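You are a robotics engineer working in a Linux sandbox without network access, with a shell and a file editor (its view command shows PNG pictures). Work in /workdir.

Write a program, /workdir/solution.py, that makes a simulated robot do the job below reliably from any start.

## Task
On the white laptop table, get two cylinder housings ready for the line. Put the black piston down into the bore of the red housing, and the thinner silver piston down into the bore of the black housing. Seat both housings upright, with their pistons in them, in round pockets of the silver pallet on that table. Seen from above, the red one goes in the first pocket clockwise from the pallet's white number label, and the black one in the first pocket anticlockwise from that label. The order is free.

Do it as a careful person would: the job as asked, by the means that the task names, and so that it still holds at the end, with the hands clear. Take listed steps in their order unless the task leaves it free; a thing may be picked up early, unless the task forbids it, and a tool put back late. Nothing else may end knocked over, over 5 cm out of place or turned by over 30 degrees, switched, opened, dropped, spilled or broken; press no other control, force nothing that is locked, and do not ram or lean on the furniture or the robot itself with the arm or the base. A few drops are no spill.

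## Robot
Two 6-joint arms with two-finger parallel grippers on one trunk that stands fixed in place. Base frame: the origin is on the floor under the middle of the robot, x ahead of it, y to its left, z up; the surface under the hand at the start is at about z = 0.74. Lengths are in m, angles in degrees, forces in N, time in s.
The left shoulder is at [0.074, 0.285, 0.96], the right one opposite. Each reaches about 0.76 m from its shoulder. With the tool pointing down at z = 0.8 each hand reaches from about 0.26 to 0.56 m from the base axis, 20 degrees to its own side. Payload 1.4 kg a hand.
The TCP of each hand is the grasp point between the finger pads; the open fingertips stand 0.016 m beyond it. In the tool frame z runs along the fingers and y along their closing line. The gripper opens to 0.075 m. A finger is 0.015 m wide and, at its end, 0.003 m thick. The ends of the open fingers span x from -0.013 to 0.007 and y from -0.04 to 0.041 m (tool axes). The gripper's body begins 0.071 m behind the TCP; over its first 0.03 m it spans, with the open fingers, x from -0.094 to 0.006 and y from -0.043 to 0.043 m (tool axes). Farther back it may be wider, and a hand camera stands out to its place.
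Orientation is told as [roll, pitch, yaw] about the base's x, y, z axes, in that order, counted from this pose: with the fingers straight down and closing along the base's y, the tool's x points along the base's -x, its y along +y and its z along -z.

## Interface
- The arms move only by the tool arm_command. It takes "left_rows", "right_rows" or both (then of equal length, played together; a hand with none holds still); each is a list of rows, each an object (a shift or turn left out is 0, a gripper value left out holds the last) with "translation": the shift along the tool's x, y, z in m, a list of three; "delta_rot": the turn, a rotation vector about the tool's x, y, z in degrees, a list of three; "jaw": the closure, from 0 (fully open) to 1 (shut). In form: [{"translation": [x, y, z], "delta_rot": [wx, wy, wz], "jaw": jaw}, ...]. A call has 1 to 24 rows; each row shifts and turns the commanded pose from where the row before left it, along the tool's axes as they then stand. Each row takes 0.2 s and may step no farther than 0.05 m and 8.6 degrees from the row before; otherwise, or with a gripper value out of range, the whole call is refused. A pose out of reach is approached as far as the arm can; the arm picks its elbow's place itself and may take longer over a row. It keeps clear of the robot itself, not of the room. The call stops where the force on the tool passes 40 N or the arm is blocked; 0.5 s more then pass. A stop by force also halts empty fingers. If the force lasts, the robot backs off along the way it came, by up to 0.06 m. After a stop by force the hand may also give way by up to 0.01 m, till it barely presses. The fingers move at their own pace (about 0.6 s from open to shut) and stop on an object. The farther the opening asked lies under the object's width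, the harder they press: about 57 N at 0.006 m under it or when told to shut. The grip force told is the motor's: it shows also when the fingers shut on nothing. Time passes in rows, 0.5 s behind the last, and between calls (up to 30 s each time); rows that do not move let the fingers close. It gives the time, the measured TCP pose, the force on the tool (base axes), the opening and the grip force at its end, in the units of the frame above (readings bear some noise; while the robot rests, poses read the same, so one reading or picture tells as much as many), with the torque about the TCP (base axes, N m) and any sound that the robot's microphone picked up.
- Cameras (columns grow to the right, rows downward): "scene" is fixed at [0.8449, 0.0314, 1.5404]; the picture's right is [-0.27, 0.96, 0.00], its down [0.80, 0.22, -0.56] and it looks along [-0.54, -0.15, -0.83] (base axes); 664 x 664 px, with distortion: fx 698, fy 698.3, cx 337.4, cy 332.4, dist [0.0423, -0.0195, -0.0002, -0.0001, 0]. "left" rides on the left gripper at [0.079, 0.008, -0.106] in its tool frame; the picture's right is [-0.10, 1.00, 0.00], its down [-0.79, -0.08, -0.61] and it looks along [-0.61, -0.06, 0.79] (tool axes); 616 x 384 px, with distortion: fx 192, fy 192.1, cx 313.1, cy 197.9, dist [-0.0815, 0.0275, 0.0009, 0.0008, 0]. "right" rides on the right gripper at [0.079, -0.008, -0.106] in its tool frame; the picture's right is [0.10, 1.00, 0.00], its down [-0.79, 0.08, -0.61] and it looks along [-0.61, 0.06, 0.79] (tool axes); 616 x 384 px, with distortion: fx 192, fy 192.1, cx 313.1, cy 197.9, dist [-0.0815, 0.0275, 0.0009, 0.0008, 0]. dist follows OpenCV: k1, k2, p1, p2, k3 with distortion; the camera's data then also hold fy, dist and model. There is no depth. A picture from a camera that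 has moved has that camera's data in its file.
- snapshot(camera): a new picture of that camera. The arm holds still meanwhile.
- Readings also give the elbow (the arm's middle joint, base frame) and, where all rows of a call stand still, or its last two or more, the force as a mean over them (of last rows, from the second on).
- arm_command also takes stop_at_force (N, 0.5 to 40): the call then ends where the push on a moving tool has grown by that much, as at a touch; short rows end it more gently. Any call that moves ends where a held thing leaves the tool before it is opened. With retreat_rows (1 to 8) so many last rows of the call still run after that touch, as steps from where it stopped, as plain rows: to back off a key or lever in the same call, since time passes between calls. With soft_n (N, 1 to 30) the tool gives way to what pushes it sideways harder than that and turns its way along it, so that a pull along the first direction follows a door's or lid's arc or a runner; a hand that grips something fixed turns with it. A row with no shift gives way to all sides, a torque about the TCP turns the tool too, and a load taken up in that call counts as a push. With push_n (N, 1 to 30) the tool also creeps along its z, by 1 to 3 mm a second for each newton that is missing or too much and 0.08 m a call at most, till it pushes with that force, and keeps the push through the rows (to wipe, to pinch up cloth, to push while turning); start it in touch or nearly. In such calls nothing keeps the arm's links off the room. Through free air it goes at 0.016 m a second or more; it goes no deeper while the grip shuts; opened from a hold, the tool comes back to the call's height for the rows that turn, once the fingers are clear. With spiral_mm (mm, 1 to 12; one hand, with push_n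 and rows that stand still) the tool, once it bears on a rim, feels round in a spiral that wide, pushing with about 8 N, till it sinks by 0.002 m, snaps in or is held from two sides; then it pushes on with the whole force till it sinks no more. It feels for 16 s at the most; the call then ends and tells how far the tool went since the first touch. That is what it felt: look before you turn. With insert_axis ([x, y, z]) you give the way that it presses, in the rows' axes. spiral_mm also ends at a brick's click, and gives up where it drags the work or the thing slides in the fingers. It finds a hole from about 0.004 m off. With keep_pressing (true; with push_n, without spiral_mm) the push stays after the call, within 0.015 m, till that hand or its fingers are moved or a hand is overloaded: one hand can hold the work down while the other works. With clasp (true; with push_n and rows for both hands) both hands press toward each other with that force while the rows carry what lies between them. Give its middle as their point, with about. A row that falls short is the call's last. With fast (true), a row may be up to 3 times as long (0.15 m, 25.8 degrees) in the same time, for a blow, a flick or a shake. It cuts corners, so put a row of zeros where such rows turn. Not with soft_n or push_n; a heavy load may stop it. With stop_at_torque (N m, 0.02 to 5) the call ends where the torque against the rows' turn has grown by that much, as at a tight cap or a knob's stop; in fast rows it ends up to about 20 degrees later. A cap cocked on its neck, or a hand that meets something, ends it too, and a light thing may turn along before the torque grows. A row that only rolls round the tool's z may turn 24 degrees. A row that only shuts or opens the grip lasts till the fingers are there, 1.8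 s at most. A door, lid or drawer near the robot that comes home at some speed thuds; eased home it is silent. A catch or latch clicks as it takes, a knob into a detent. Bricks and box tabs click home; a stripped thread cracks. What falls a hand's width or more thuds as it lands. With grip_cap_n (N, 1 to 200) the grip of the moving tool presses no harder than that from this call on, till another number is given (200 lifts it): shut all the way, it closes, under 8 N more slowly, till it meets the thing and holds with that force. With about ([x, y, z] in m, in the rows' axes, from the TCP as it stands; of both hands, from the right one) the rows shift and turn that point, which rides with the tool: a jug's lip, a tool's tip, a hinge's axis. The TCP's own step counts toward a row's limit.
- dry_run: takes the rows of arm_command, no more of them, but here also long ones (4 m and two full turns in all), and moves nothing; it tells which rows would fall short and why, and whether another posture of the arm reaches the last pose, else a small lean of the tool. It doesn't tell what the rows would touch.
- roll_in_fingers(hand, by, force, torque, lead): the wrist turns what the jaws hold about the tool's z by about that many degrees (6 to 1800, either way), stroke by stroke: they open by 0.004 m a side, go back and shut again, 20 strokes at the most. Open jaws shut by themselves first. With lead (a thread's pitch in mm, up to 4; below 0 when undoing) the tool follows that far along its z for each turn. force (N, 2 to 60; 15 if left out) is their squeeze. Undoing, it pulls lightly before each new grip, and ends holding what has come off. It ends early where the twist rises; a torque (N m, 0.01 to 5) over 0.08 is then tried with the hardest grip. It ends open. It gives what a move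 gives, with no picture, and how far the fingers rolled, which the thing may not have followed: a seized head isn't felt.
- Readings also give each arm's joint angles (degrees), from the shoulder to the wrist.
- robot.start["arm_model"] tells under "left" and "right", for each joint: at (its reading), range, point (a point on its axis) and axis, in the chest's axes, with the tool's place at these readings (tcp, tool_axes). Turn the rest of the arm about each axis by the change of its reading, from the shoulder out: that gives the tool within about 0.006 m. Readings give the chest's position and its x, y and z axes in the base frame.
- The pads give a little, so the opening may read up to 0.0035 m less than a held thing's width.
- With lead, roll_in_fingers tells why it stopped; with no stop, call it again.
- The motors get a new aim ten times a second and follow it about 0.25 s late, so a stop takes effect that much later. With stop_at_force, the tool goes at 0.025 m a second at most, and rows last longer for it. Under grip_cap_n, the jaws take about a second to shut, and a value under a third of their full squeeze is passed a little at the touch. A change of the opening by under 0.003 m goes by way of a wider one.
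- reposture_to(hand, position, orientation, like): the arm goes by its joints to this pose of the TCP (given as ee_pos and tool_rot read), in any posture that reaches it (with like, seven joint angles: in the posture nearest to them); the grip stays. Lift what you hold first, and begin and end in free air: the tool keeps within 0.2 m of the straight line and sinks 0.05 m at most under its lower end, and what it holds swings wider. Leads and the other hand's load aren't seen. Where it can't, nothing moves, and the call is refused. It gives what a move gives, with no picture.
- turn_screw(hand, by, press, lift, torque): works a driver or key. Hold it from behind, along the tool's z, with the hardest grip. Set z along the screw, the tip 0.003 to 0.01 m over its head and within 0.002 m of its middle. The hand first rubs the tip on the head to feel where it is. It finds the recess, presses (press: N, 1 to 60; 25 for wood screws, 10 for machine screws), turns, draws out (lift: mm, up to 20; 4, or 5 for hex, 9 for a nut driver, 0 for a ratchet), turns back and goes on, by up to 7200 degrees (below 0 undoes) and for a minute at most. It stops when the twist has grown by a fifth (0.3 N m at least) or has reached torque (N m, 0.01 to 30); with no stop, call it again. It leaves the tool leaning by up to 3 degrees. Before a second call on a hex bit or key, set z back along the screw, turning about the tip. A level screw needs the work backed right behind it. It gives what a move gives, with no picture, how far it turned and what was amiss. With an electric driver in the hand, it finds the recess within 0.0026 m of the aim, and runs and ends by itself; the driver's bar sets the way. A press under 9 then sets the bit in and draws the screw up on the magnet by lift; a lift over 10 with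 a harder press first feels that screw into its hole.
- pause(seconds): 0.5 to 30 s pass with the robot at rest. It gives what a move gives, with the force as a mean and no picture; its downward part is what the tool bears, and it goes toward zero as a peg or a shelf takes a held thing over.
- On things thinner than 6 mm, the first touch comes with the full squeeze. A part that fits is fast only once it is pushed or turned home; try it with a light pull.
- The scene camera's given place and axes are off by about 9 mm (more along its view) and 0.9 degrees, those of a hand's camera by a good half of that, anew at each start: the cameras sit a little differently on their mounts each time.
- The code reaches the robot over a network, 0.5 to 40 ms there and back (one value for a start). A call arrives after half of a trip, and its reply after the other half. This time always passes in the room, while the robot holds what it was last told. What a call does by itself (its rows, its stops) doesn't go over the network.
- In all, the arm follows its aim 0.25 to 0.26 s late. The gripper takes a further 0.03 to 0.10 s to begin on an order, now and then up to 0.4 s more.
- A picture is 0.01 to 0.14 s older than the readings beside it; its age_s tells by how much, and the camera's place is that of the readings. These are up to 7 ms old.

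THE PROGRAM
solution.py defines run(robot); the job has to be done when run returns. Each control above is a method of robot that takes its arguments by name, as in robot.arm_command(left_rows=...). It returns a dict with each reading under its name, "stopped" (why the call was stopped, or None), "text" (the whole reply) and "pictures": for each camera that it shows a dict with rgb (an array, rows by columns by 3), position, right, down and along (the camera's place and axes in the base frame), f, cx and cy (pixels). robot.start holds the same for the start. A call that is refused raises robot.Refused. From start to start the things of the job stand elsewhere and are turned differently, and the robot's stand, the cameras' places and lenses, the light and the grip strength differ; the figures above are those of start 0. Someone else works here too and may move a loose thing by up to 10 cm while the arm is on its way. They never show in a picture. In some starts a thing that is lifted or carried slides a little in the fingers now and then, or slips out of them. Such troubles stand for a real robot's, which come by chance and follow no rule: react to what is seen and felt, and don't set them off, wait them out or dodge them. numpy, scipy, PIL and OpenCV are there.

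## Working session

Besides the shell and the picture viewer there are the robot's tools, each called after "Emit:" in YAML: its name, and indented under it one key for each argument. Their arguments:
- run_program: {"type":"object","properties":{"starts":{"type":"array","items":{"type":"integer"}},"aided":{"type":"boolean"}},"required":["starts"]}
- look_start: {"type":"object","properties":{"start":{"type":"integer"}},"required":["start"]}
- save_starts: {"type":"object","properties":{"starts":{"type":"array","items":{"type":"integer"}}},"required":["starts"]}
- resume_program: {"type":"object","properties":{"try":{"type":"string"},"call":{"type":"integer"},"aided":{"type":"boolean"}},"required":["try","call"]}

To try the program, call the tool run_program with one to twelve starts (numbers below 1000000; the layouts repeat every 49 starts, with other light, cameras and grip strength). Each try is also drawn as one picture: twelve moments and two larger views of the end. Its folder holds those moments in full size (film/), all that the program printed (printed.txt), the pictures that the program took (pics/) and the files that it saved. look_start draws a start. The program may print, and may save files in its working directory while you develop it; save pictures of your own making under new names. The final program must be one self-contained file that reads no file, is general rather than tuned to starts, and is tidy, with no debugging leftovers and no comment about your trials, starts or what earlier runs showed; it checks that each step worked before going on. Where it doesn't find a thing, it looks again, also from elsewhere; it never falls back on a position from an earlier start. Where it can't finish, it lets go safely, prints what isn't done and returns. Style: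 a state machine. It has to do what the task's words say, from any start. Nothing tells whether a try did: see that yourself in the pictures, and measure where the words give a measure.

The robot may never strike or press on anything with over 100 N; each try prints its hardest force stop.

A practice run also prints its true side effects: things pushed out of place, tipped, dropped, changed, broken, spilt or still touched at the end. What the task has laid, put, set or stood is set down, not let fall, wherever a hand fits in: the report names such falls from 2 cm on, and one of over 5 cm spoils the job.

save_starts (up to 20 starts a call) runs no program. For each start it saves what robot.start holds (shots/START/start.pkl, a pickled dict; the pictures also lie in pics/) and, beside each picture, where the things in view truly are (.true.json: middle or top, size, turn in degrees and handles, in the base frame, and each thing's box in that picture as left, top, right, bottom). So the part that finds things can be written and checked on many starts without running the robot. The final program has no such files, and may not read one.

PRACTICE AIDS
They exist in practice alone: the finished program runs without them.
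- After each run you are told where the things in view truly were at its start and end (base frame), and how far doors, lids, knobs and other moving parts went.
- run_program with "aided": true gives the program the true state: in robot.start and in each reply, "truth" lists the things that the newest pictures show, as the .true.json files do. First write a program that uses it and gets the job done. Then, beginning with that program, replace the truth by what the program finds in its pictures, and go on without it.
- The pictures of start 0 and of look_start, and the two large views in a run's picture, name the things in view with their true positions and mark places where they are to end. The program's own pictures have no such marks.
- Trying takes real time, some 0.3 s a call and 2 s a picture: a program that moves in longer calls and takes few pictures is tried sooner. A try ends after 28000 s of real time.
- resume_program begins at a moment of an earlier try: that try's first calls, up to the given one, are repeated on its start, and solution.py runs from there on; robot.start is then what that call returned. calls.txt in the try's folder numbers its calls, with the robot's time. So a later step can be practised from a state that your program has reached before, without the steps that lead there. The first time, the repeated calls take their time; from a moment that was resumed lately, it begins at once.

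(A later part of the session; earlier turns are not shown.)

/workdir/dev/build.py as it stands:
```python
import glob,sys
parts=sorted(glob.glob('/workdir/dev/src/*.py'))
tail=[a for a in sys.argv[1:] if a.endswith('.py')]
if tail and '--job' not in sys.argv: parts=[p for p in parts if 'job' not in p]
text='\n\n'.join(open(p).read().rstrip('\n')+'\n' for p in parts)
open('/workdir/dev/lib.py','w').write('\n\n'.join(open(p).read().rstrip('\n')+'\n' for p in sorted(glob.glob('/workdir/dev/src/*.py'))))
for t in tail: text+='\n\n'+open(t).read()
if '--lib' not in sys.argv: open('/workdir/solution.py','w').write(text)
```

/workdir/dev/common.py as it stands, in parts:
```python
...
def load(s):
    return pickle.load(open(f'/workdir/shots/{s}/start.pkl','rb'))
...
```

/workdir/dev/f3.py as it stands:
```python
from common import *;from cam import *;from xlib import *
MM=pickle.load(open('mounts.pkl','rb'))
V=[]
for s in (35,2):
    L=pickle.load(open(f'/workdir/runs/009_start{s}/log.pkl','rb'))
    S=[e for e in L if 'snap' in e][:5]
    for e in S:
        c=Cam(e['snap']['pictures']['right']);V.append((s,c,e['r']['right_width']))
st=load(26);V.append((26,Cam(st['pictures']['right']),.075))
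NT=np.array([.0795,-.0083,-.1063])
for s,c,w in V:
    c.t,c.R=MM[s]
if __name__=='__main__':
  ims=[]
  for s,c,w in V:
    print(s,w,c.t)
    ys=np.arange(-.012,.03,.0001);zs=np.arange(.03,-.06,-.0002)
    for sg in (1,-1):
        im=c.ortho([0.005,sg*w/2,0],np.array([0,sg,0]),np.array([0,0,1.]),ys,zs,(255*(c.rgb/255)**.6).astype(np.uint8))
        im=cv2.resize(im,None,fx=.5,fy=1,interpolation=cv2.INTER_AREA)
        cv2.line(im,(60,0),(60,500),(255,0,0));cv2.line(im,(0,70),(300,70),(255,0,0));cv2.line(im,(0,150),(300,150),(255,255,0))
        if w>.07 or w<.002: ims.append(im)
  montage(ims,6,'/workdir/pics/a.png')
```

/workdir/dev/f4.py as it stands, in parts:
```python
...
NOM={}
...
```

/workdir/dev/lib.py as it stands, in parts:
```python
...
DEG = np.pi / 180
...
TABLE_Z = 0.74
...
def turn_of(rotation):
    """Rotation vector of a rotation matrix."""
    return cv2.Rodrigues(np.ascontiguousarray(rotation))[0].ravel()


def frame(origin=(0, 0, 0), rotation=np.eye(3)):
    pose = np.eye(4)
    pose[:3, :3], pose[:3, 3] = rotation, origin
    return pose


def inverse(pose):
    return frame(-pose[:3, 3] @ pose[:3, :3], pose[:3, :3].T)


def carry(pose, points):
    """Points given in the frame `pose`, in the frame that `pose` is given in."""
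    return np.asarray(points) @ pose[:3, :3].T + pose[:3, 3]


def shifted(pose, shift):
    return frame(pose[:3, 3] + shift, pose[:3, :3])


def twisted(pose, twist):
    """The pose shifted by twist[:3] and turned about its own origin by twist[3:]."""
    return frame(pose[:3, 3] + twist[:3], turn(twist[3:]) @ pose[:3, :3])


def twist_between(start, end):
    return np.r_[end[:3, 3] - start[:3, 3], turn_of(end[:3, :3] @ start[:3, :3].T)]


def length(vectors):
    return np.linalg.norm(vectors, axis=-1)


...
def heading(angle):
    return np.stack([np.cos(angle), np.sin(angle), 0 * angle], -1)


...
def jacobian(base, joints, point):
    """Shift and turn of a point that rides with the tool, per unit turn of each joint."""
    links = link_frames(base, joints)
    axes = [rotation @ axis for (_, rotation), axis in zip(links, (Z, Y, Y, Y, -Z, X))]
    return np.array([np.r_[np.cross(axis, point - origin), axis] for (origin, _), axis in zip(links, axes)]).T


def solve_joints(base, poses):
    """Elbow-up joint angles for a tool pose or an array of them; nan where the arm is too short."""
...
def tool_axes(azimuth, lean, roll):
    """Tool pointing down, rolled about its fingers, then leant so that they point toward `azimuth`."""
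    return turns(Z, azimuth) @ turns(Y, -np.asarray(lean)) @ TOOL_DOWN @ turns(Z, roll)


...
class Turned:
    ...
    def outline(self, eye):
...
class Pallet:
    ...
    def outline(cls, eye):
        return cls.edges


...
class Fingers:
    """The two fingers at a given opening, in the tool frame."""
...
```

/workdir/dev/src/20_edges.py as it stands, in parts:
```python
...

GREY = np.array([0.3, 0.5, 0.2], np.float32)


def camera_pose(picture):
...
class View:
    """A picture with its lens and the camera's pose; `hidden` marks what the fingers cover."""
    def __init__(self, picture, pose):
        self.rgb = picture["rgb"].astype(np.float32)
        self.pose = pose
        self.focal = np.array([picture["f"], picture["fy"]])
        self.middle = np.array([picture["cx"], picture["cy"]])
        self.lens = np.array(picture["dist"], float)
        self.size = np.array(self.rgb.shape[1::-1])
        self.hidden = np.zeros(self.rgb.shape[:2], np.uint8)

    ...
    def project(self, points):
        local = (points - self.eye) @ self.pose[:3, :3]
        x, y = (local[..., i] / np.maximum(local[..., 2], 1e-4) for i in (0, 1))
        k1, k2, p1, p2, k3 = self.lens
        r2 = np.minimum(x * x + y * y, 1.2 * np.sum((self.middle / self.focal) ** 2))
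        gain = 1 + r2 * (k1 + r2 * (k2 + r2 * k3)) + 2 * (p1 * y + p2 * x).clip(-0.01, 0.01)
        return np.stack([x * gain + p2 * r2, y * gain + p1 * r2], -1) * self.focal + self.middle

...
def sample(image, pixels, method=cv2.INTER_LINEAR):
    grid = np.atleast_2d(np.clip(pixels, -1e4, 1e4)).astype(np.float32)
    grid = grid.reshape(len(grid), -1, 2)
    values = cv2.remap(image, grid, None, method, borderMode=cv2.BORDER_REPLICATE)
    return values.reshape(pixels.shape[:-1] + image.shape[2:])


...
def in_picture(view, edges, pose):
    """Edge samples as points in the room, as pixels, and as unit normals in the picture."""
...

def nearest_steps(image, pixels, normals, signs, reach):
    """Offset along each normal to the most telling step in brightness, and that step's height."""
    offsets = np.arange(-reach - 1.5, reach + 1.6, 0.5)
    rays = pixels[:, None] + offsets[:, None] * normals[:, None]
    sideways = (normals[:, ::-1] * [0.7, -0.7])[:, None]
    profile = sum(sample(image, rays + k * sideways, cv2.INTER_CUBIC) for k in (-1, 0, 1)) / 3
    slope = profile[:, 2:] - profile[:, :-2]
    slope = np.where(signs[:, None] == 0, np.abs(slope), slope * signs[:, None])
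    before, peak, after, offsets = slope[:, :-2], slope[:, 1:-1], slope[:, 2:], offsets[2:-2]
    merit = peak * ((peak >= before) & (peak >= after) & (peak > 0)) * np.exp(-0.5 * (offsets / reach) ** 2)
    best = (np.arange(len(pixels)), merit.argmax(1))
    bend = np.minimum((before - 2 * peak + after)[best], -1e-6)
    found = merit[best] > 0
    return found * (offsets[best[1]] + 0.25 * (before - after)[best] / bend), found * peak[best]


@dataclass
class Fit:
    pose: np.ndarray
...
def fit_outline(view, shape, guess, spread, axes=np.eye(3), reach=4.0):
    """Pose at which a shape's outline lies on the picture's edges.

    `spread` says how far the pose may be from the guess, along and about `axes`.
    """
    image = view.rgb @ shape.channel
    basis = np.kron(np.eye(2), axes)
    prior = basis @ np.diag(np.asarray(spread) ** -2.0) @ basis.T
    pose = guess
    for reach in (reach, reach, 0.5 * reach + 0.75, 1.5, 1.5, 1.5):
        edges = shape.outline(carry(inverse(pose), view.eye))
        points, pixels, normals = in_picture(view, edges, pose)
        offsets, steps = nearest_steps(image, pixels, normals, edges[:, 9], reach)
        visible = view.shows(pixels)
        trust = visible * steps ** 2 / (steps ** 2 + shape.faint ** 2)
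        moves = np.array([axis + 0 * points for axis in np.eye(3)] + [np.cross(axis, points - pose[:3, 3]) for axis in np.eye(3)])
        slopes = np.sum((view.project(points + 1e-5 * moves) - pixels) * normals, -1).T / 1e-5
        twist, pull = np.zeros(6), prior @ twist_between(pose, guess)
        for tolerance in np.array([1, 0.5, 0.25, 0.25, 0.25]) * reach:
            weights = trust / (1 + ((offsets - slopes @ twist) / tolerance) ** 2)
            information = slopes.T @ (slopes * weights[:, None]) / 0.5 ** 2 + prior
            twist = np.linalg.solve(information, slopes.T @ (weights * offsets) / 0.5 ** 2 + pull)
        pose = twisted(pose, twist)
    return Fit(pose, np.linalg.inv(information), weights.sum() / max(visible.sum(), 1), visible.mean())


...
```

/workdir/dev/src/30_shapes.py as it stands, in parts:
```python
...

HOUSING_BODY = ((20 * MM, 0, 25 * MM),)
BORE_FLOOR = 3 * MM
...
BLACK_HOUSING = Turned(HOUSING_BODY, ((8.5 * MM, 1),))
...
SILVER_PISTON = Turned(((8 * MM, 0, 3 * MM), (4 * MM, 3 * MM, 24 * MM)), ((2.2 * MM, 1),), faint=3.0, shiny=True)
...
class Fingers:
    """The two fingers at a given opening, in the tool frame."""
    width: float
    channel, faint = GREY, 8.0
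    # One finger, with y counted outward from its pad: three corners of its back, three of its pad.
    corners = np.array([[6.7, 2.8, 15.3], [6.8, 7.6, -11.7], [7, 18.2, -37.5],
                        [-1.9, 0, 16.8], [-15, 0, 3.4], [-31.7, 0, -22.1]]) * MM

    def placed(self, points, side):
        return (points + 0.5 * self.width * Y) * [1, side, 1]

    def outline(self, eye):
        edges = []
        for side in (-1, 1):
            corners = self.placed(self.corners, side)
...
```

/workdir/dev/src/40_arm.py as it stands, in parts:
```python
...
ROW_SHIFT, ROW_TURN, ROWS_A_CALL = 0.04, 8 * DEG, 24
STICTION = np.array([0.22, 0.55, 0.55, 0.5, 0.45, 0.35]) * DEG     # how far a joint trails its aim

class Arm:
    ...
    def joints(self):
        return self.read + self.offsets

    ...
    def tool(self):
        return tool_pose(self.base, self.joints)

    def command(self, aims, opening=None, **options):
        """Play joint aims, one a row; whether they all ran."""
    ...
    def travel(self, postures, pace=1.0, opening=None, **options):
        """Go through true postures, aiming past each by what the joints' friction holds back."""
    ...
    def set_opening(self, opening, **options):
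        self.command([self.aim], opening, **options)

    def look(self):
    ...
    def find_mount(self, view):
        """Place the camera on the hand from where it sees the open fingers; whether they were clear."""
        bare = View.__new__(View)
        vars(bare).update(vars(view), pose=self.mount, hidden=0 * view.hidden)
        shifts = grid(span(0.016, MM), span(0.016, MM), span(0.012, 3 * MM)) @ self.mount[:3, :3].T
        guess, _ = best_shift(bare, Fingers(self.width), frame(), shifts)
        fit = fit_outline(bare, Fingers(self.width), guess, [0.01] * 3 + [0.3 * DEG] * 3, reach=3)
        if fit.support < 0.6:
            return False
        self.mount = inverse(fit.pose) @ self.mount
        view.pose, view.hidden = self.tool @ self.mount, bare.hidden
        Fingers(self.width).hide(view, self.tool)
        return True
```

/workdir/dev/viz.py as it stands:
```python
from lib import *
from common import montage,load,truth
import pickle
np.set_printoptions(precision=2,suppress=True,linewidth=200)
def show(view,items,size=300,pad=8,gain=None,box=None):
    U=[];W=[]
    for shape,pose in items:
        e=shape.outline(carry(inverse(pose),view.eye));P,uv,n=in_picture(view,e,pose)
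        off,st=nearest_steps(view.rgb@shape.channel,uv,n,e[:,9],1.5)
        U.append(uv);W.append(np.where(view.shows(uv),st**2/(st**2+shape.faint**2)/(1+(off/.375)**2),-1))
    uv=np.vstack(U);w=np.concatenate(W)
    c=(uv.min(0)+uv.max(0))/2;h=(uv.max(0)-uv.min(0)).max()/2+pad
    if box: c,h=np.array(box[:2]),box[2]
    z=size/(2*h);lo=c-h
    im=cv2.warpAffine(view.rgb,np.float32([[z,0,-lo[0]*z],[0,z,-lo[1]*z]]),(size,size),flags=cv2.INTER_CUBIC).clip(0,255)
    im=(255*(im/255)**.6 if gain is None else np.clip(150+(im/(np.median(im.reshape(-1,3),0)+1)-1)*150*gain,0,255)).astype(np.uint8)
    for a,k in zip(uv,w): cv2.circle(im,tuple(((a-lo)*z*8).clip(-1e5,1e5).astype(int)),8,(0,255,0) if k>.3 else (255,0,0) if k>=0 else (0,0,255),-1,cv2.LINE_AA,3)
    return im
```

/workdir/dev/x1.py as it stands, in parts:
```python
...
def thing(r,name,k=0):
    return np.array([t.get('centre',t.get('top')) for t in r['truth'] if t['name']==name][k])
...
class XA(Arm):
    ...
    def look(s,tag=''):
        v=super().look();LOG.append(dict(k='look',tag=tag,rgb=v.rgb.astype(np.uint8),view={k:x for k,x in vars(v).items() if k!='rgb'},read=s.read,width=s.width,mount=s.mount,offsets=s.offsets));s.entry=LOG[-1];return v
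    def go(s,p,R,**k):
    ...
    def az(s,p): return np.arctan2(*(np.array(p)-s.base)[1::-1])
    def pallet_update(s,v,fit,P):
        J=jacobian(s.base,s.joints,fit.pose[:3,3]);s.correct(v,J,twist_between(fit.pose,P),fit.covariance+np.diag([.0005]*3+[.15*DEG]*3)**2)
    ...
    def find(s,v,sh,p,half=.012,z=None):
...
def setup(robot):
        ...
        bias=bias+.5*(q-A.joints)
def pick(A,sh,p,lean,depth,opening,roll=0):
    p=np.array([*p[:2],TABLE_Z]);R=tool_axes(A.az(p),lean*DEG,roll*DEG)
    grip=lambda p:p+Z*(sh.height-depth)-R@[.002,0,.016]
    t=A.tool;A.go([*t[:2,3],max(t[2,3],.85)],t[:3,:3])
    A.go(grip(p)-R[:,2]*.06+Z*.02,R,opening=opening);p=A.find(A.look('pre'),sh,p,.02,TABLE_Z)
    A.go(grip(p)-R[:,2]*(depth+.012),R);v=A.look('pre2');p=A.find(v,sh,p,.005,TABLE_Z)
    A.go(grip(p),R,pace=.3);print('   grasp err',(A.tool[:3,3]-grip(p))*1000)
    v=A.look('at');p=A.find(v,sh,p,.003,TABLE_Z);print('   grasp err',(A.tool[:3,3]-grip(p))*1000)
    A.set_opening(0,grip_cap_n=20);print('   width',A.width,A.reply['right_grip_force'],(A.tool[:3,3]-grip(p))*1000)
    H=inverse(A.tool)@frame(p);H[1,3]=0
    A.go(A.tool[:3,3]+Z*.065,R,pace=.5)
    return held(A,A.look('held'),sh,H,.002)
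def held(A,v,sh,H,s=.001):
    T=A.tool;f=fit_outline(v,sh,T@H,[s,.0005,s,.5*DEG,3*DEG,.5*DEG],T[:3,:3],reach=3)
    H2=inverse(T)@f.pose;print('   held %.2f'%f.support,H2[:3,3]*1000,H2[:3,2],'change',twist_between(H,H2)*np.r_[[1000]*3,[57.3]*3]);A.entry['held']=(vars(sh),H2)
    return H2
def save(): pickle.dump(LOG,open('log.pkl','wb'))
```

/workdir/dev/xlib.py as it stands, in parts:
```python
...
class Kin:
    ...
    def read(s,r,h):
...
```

View /workdir/pics/a.png

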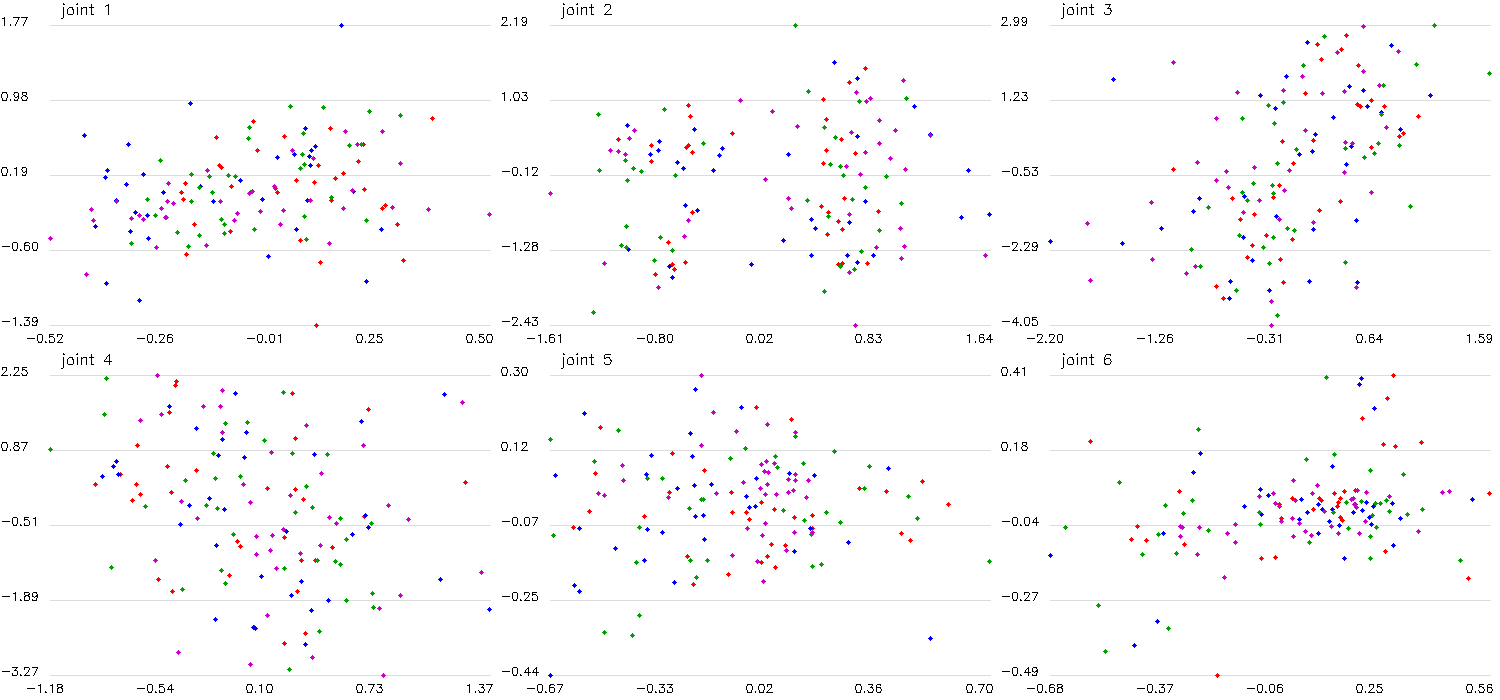

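```bash
cd /workdir/dev; python - <<'E'
import re
s=open('src/20_edges.py').read()
s=s.replace('''GREY = np.array([0.3, 0.5, 0.2], np.float32)
''','''GREY = np.array([0.3, 0.5, 0.2], np.float32)
GAMMA = 2.2
''')
s=s.replace('''        self.rgb = picture["rgb"].astype(np.float32)
''','''        self.rgb = picture["rgb"].astype(np.float32)
        self.light = (self.rgb / 255) ** GAMMA
''')
a=s.index('def nearest_steps');b=s.index('@dataclass\nclass Fit')
s=s[:a]+'''def nearest_steps(light, pixels, normals, signs, reach):
    """Offset along each normal to the most telling step in brightness, and that step's height.

    The lens blurs light, not pixel values, so a step's middle is sought in linear light.
    """
    offsets = np.arange(-reach - 1.5, reach + 1.6, 0.5)
    rays = pixels[:, None] + offsets[:, None] * normals[:, None]
    sideways = (normals[:, ::-1] * [0.7, -0.7])[:, None]
    profile = sum(sample(light, rays + k * sideways, cv2.INTER_CUBIC) for k in (-1, 0, 1)) / 3
    shown = 255 * profile.clip(0) ** (1 / GAMMA)
    slope, height = profile[:, 2:] - profile[:, :-2], np.abs(shown[:, 3:-1] - shown[:, 1:-3])
    slope = np.where(signs[:, None] == 0, np.abs(slope), slope * signs[:, None])
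    before, peak, after, offsets = slope[:, :-2], slope[:, 1:-1], slope[:, 2:], offsets[2:-2]
    merit = height * ((peak >= before) & (peak >= after) & (peak > 0)) * np.exp(-0.5 * (offsets / reach) ** 2)
    best = (np.arange(len(pixels)), merit.argmax(1))
    bend = np.minimum((before - 2 * peak + after)[best], -1e-9)
    found = merit[best] > 0
    return found * (offsets[best[1]] + 0.25 * (before - after)[best] / bend), found * height[best]


'''+s[b:]
s=s.replace("    image = view.rgb @ shape.channel\n    basis","    light = view.light @ shape.channel\n    basis").replace("nearest_steps(image, pixels, normals, edges","nearest_steps(light, pixels, normals, edges")
open('src/20_edges.py','w').write(s)
s=open('viz.py').read().replace('view.rgb@shape.channel','view.light@shape.channel')
s+='''
def view_of(e):
    v=View.__new__(View);vars(v).update(e['view']);v.rgb=e['rgb'].astype(np.float32);v.light=(v.rgb/255)**GAMMA;return v
def log(run): return pickle.load(open(f'/workdir/runs/{run}/log.pkl','rb'))
'''
open('viz.py','w').write(s)
s=open('x1.py').read().replace("if k!='rgb'}","if k not in('rgb','light')}");open('x1.py','w').write(s)
E
python build.py --lib; cat > f7.py <<'E'
from viz import *
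import f3
from f4 import NOM
from scipy.optimize import least_squares
V0=Fingers.corners*1000
def model(V,w,inner):
    F=Fingers(w);F.corners=V/1000;E=F.outline(0)
    return E if inner else E[E[:,7]*E[:,1]>=0]
mk=lambda c:View(dict(rgb=c.rgb,f=c.f[0],fy=c.f[1],cx=c.c[0],cy=c.c[1],dist=c.d),frame())
sets=[[(mk(c),w) for k,c,w in f3.V if k==s and w>.004] for s in (35,2)];M=[frame(*f3.MM[s]) for s in (35,2)]
FF=pickle.load(open('fingfit.pkl','rb'))
for s in range(0,40):
    h='left' if s%2 else 'right';v=View(load(s)['pictures'][h],frame(*NOM[h]));p,R=FF[s,h]
    f=fit_outline(v,Fingers(.075),frame(p-[0,0,.0018],R),[.01]*3+[.005]*3,reach=2)
    if f.support>.5: sets.append([(v,.075)]);M.append(inverse(f.pose)@v.pose)
for i in(0,1):M[i]=shifted(M[i],.0018*Z)
n=len(sets);print(n);V=V0.copy();Xs=np.zeros((n,6))
for reach in (3,2,1.5,1.5):
    obs=[]
    for i in range(n):
        for v,w in sets[i]:
            v.pose=twisted(M[i],Xs[i]/1000);E=model(V,w,w>.035);_,uv,nn=in_picture(v,E,frame());o,st=nearest_steps(v.light@GREY,uv,nn,E[:,9],reach)
            obs.append((i,v,w,uv+nn*o[:,None],nn,st))
    def res(x):
        V=x[:18].reshape(6,3);Xs=x[18:].reshape(n,6);r=[];EE={}
        for i,v,w,uv,nn,st in obs:
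            if w not in EE: EE[w]=model(V,w,w>.035)[:,:3]
            v.pose=twisted(M[i],Xs[i]/1000);r.append(np.sum((v.project(EE[w])-uv)*nn,1)*(st>15)/.2*(1 if i<2 else .4))
        r.append(((V-V0)/np.array([[5,2,3]]*3+[[5,.01,3]]*3)).ravel());r.append((Xs/[2,2,2,4,4,4]).ravel())
        return np.concatenate(r)
    o=least_squares(res,np.r_[V.ravel(),Xs.ravel()],loss='soft_l1',max_nfev=6);V=o.x[:18].reshape(6,3);Xs=o.x[18:].reshape(n,6)
    print(reach,np.median(abs(o.fun[:400]))*.2)
print(V,Xs[:2],Xs.mean(0))
Fingers.corners=V/1000
for h in('right','left'):
    A=[]
    for s in range(60):
        v=View(load(s)['pictures'][h],frame(*NOM[h]));p,R=FF[s,h]
        f=fit_outline(v,Fingers(.075),frame(p-[0,0,.0018],R),[.01]*3+[.005]*3,reach=2);A.append(np.r_[(carry(f.pose,.01*Z)-.01*Z)*1000,turn_of(f.pose[:3,:3])/DEG,f.support])
    print(np.mean(A,0),np.std(A,0),np.sort(np.array(A)[:,6])[:6])
E
python f7.py
```

```text
40
3 0.10699620792556575
2 0.10291227993570434
1.5 0.1024890005664862
1.5 0.10800689569174507
[[  6.78   2.95  15.06]
 [  6.92   7.66 -12.11]
 [  7.18  18.07 -37.62]
 [ -2.61  -0.    16.82]
 [-16.81   0.01   1.33]
 [-32.64   0.02 -22.92]] [[-0.73  0.04  0.05  1.19  1.51  2.18]
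 [ 1.51 -0.27 -0.45 -2.   -2.38  1.91]] [ 0.02 -0.01  0.04  0.04  0.02 -0.14]
[-0.2  -0.82  1.13  0.18  0.07  0.01  0.73] [4.18 3.27 5.09 0.29 0.27 0.2  0.13] [0.31 0.49 0.5  0.52 0.58 0.58]
[ 0.07  0.28  0.44 -0.    0.14 -0.04  0.79] [5.06 3.2  4.65 0.25 0.26 0.16 0.07] [0.56 0.57 0.64 0.7  0.71 0.72]
```

```bash
cd /workdir/dev; python - <<'E'
s=open('src/30_shapes.py').read()
s=s.replace('''[[6.7, 2.8, 15.3], [6.8, 7.6, -11.7], [7, 18.2, -37.5],
                        [-1.9, 0, 16.8], [-15, 0, 3.4], [-31.7, 0, -22.1]]''','''[[6.8, 2.95, 15.4], [6.9, 7.65, -11.8], [7.2, 18.1, -37.3],
                        [-2.6, 0, 17.1], [-16.8, 0, 1.6], [-32.6, 0, -22.6]]''').replace('HOUSING_BODY = ((20 * MM','HOUSING_BODY = ((19.9 * MM')
open('src/30_shapes.py','w').write(s)
s=open('src/40_arm.py').read()
s=s.replace("[0.22, 0.55, 0.55, 0.5, 0.45, 0.35]","[0.22, 0.7, 0.6, 0.4, 0.3, 0.25]").replace("self.command([self.aim], opening, **options)","self.command([self.read, self.read], opening, **options)").replace('fit.support < 0.6','fit.support < 0.55')
open('src/40_arm.py','w').write(s)
s=open('x1.py').read()
s=s.replace("def pick(A,sh,p,lean,depth,opening,roll=0):\n    p=np.array([*p[:2],TABLE_Z]);","def pick(A,sh,p,lean,depth,opening,roll=0,TABLE_Z=.74,near=False):\n    p=np.array([*p[:2],TABLE_Z]);")
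s=s.replace("""    t=A.tool;A.go([*t[:2,3],max(t[2,3],.85)],t[:3,:3])
    A.go(grip(p)-R[:,2]*.06+Z*.02,R,opening=opening);p=A.find(A.look('pre'),sh,p,.02,TABLE_Z)
    A.go(grip(p)-R[:,2]*(depth+.012),R);v=A.look('pre2');p=A.find(v,sh,p,.005,TABLE_Z)
    A.go(grip(p),R,pace=.3);print('   grasp err',(A.tool[:3,3]-grip(p))*1000)
    v=A.look('at');p=A.find(v,sh,p,.003,TABLE_Z);print('   grasp err',(A.tool[:3,3]-grip(p))*1000)
""","""    if not near:
        t=A.tool;A.go([*t[:2,3],max(t[2,3],.86)],t[:3,:3])
        A.go(grip(p)-R[:,2]*.06+Z*.02,R,opening=opening);p=A.find(A.look('pre'),sh,p,.02,TABLE_Z)
        A.go(grip(p)-R[:,2]*(depth+.012),R);v=A.look('pre2');p=A.find(v,sh,p,.005,TABLE_Z)
    A.go(grip(p),R,pace=.2,opening=opening);print('   grasp err',(A.tool[:3,3]-grip(p))*1000)
    if not near: v=A.look('at');p=A.find(v,sh,p,.003,TABLE_Z);print('   grasp err',(A.tool[:3,3]-grip(p))*1000)
""").replace("grip_cap_n=20","grip_cap_n=30").replace("""    A.go(A.tool[:3,3]+Z*.065,R,pace=.5)
    return""","""    A.go(A.tool[:3,3]+Z*(.014 if near else .075),R,pace=.5)
    if near: return H
    return""")
s+='''
def see_pallet(A,v,P):
    f=fit_outline(v,Pallet,P,[.005]*3+[.02]*3,reach=3);print('   pallet',round(f.support,2),twist_between(P,f.pose)*np.r_[[1000]*3,[57.3]*3]);A.pallet_update(v,f,P)
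def sideways(A,H,goal,tol=.0004):
    for k in range(4):
        T=A.tool;e=((T@H)[:3,3]-goal)@T[:3,1]
        if abs(e)<tol: break
        J=jacobian(A.base,A.joints,(T@H)[:3,3])[:3].T@T[:3,1];j=4 if abs(e)<.004 else 0
        aim=A.read.copy();aim[j]-=e/J[j];sw=np.zeros((7,6));sw[:6,j]=np.linspace(1,.4,6)*(-1)**np.arange(6)*STICTION[j]*3*-np.sign(e/J[j])
        A.command(list(aim+sw));print('   side %.2f -> %.2f'%(e*1000,((A.tool@H)[:3,3]-goal)@T[:3,1]*1000))
def planar(A,poses,pace):
    """joints 1, 5, 6 keep their aims"""
    Q=[]
    for T in poses:
        q=solve_joints(A.base,T);q[[0,4,5]]=A.joints[[0,4,5]];Q.append(q)
    return A.travel(Q,pace)
'''
open('x1.py','w').write(s)
E
cat > x3.py <<'E'
def run(robot):
  try:
    A,P=setup(robot);st=robot.start;rng=np.random.default_rng(int(abs(P[0,3])*1e4))
    hp=thing(st,'small-bore housing');lean=20
    H=pick(A,BLACK_HOUSING,hp,lean,.016,.065)
    pocket=carry(P,[.034,.0555,-.004]);az=A.az(pocket);u=heading(az);w=np.cross(Z,u);B=np.array([u,w,Z]);print('pocket r',length((pocket-A.base)[:2]))
    def tp(H,d,tilt):
        now=np.arctan2(-H[0,2],-H[2,2]);R=tool_axes(az,now-tilt*DEG,0);return frame(pocket+np.array(d)@B*MM-R@H[:3,3],R)
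    go=lambda T,**k:A.go(T[:3,3],T[:3,:3],**k)
    off=lambda:B@((A.tool@H)[:3,3]-pocket)*1000
    go(tp(H,[0,0,35],0))
    for k,(dy,tilt) in enumerate([(0,7),(1,7),(-2,7),(3,7),(0,0),(-1.5,0),(2,10),(0,7)]):
        go(tp(H,[-5,dy,13],tilt),pace=.3);v=A.look('over');see_pallet(A,v,P);H=held(A,v,BLACK_HOUSING,H)
        sideways(A,H,pocket+w*dy*MM);o0=off()
        planar(A,[tp(H,[-2.5,dy,4],tilt),tp(H,[1,dy,-1],tilt),tp(H,[4,dy,-3],tilt)],.06);o1=off()
        planar(A,[tp(H,[1,dy,-5],0)],.2);o2=off()
        A.set_opening(.052);o3=off();T=A.tool;go(shifted(T,Z*.025),pace=.3)
        v=A.look('set');see_pallet(A,v,P);f=fit_outline(v,BLACK_HOUSING,frame(pocket+Z*.001),[.003]*3+[8*DEG]*3,reach=4)
        e=B@(f.pose[:3,3]-pocket)*1000
        print('HTRIAL',k,'dy',dy,'tilt',tilt,'before',o0,'slid',o1,'flat',o2,'open',o3,'=> at',e,'axis',B[:2]@f.pose[:3,2]/DEG,'sup %.2f'%f.support,'truth',thing(A.reply,'small-bore housing'))
        if k<7: H=pick(A,BLACK_HOUSING,f.pose[:3,3],lean,.016,.055,TABLE_Z=f.pose[2,3],near=True)
    sp=thing(st,'small piston');H=pick(A,SILVER_PISTON,sp,30,.009,.03)
    seat=pocket.copy();pocket=seat+Z*.025
    go(shifted(A.tool,Z*.03));go(tp(H,[-10,0,25],20))
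    for k,(dy,tilt) in enumerate([(0,20),(1,20),(-1,20),(2,20),(-2,20),(0,10),(1,10),(0,0),(1.5,30),(-3,20),(0,20)]):
        go(tp(H,[-7,dy,8],tilt),pace=.3);v=A.look('over2');see_pallet(A,v,P);H=held(A,v,SILVER_PISTON,H)
        f=fit_outline(v,BLACK_HOUSING,frame(seat),[.002,.002,.001]+[1*DEG]*3,reach=3);pocket=carry(f.pose,Z*.025);print('   housing',B@(f.pose[:3,3]-seat)*1000,f.support)
        sideways(A,H,pocket+w*dy*MM);o0=off()
        planar(A,[tp(H,[-2,dy,1],tilt),tp(H,[1,dy,-3.5],tilt),tp(H,[2.5,dy,-8],tilt)],.06);o1=off()
        planar(A,[tp(H,[0,dy,-9],tilt/3)],.3);o2=off();A.look('in')
        print('PTRIAL',k,'dy',dy,'tilt',tilt,'before',o0,'slid',o1,'flat',o2)
        if k<10: planar(A,[tp(H,[0,dy,6],tilt/3)],.2)
    A.set_opening(.02);go(shifted(A.tool,Z*.03),pace=.3);A.look('end')
  finally: save()
E
python build.py x1.py x3.py
```

```text
(no output)
```

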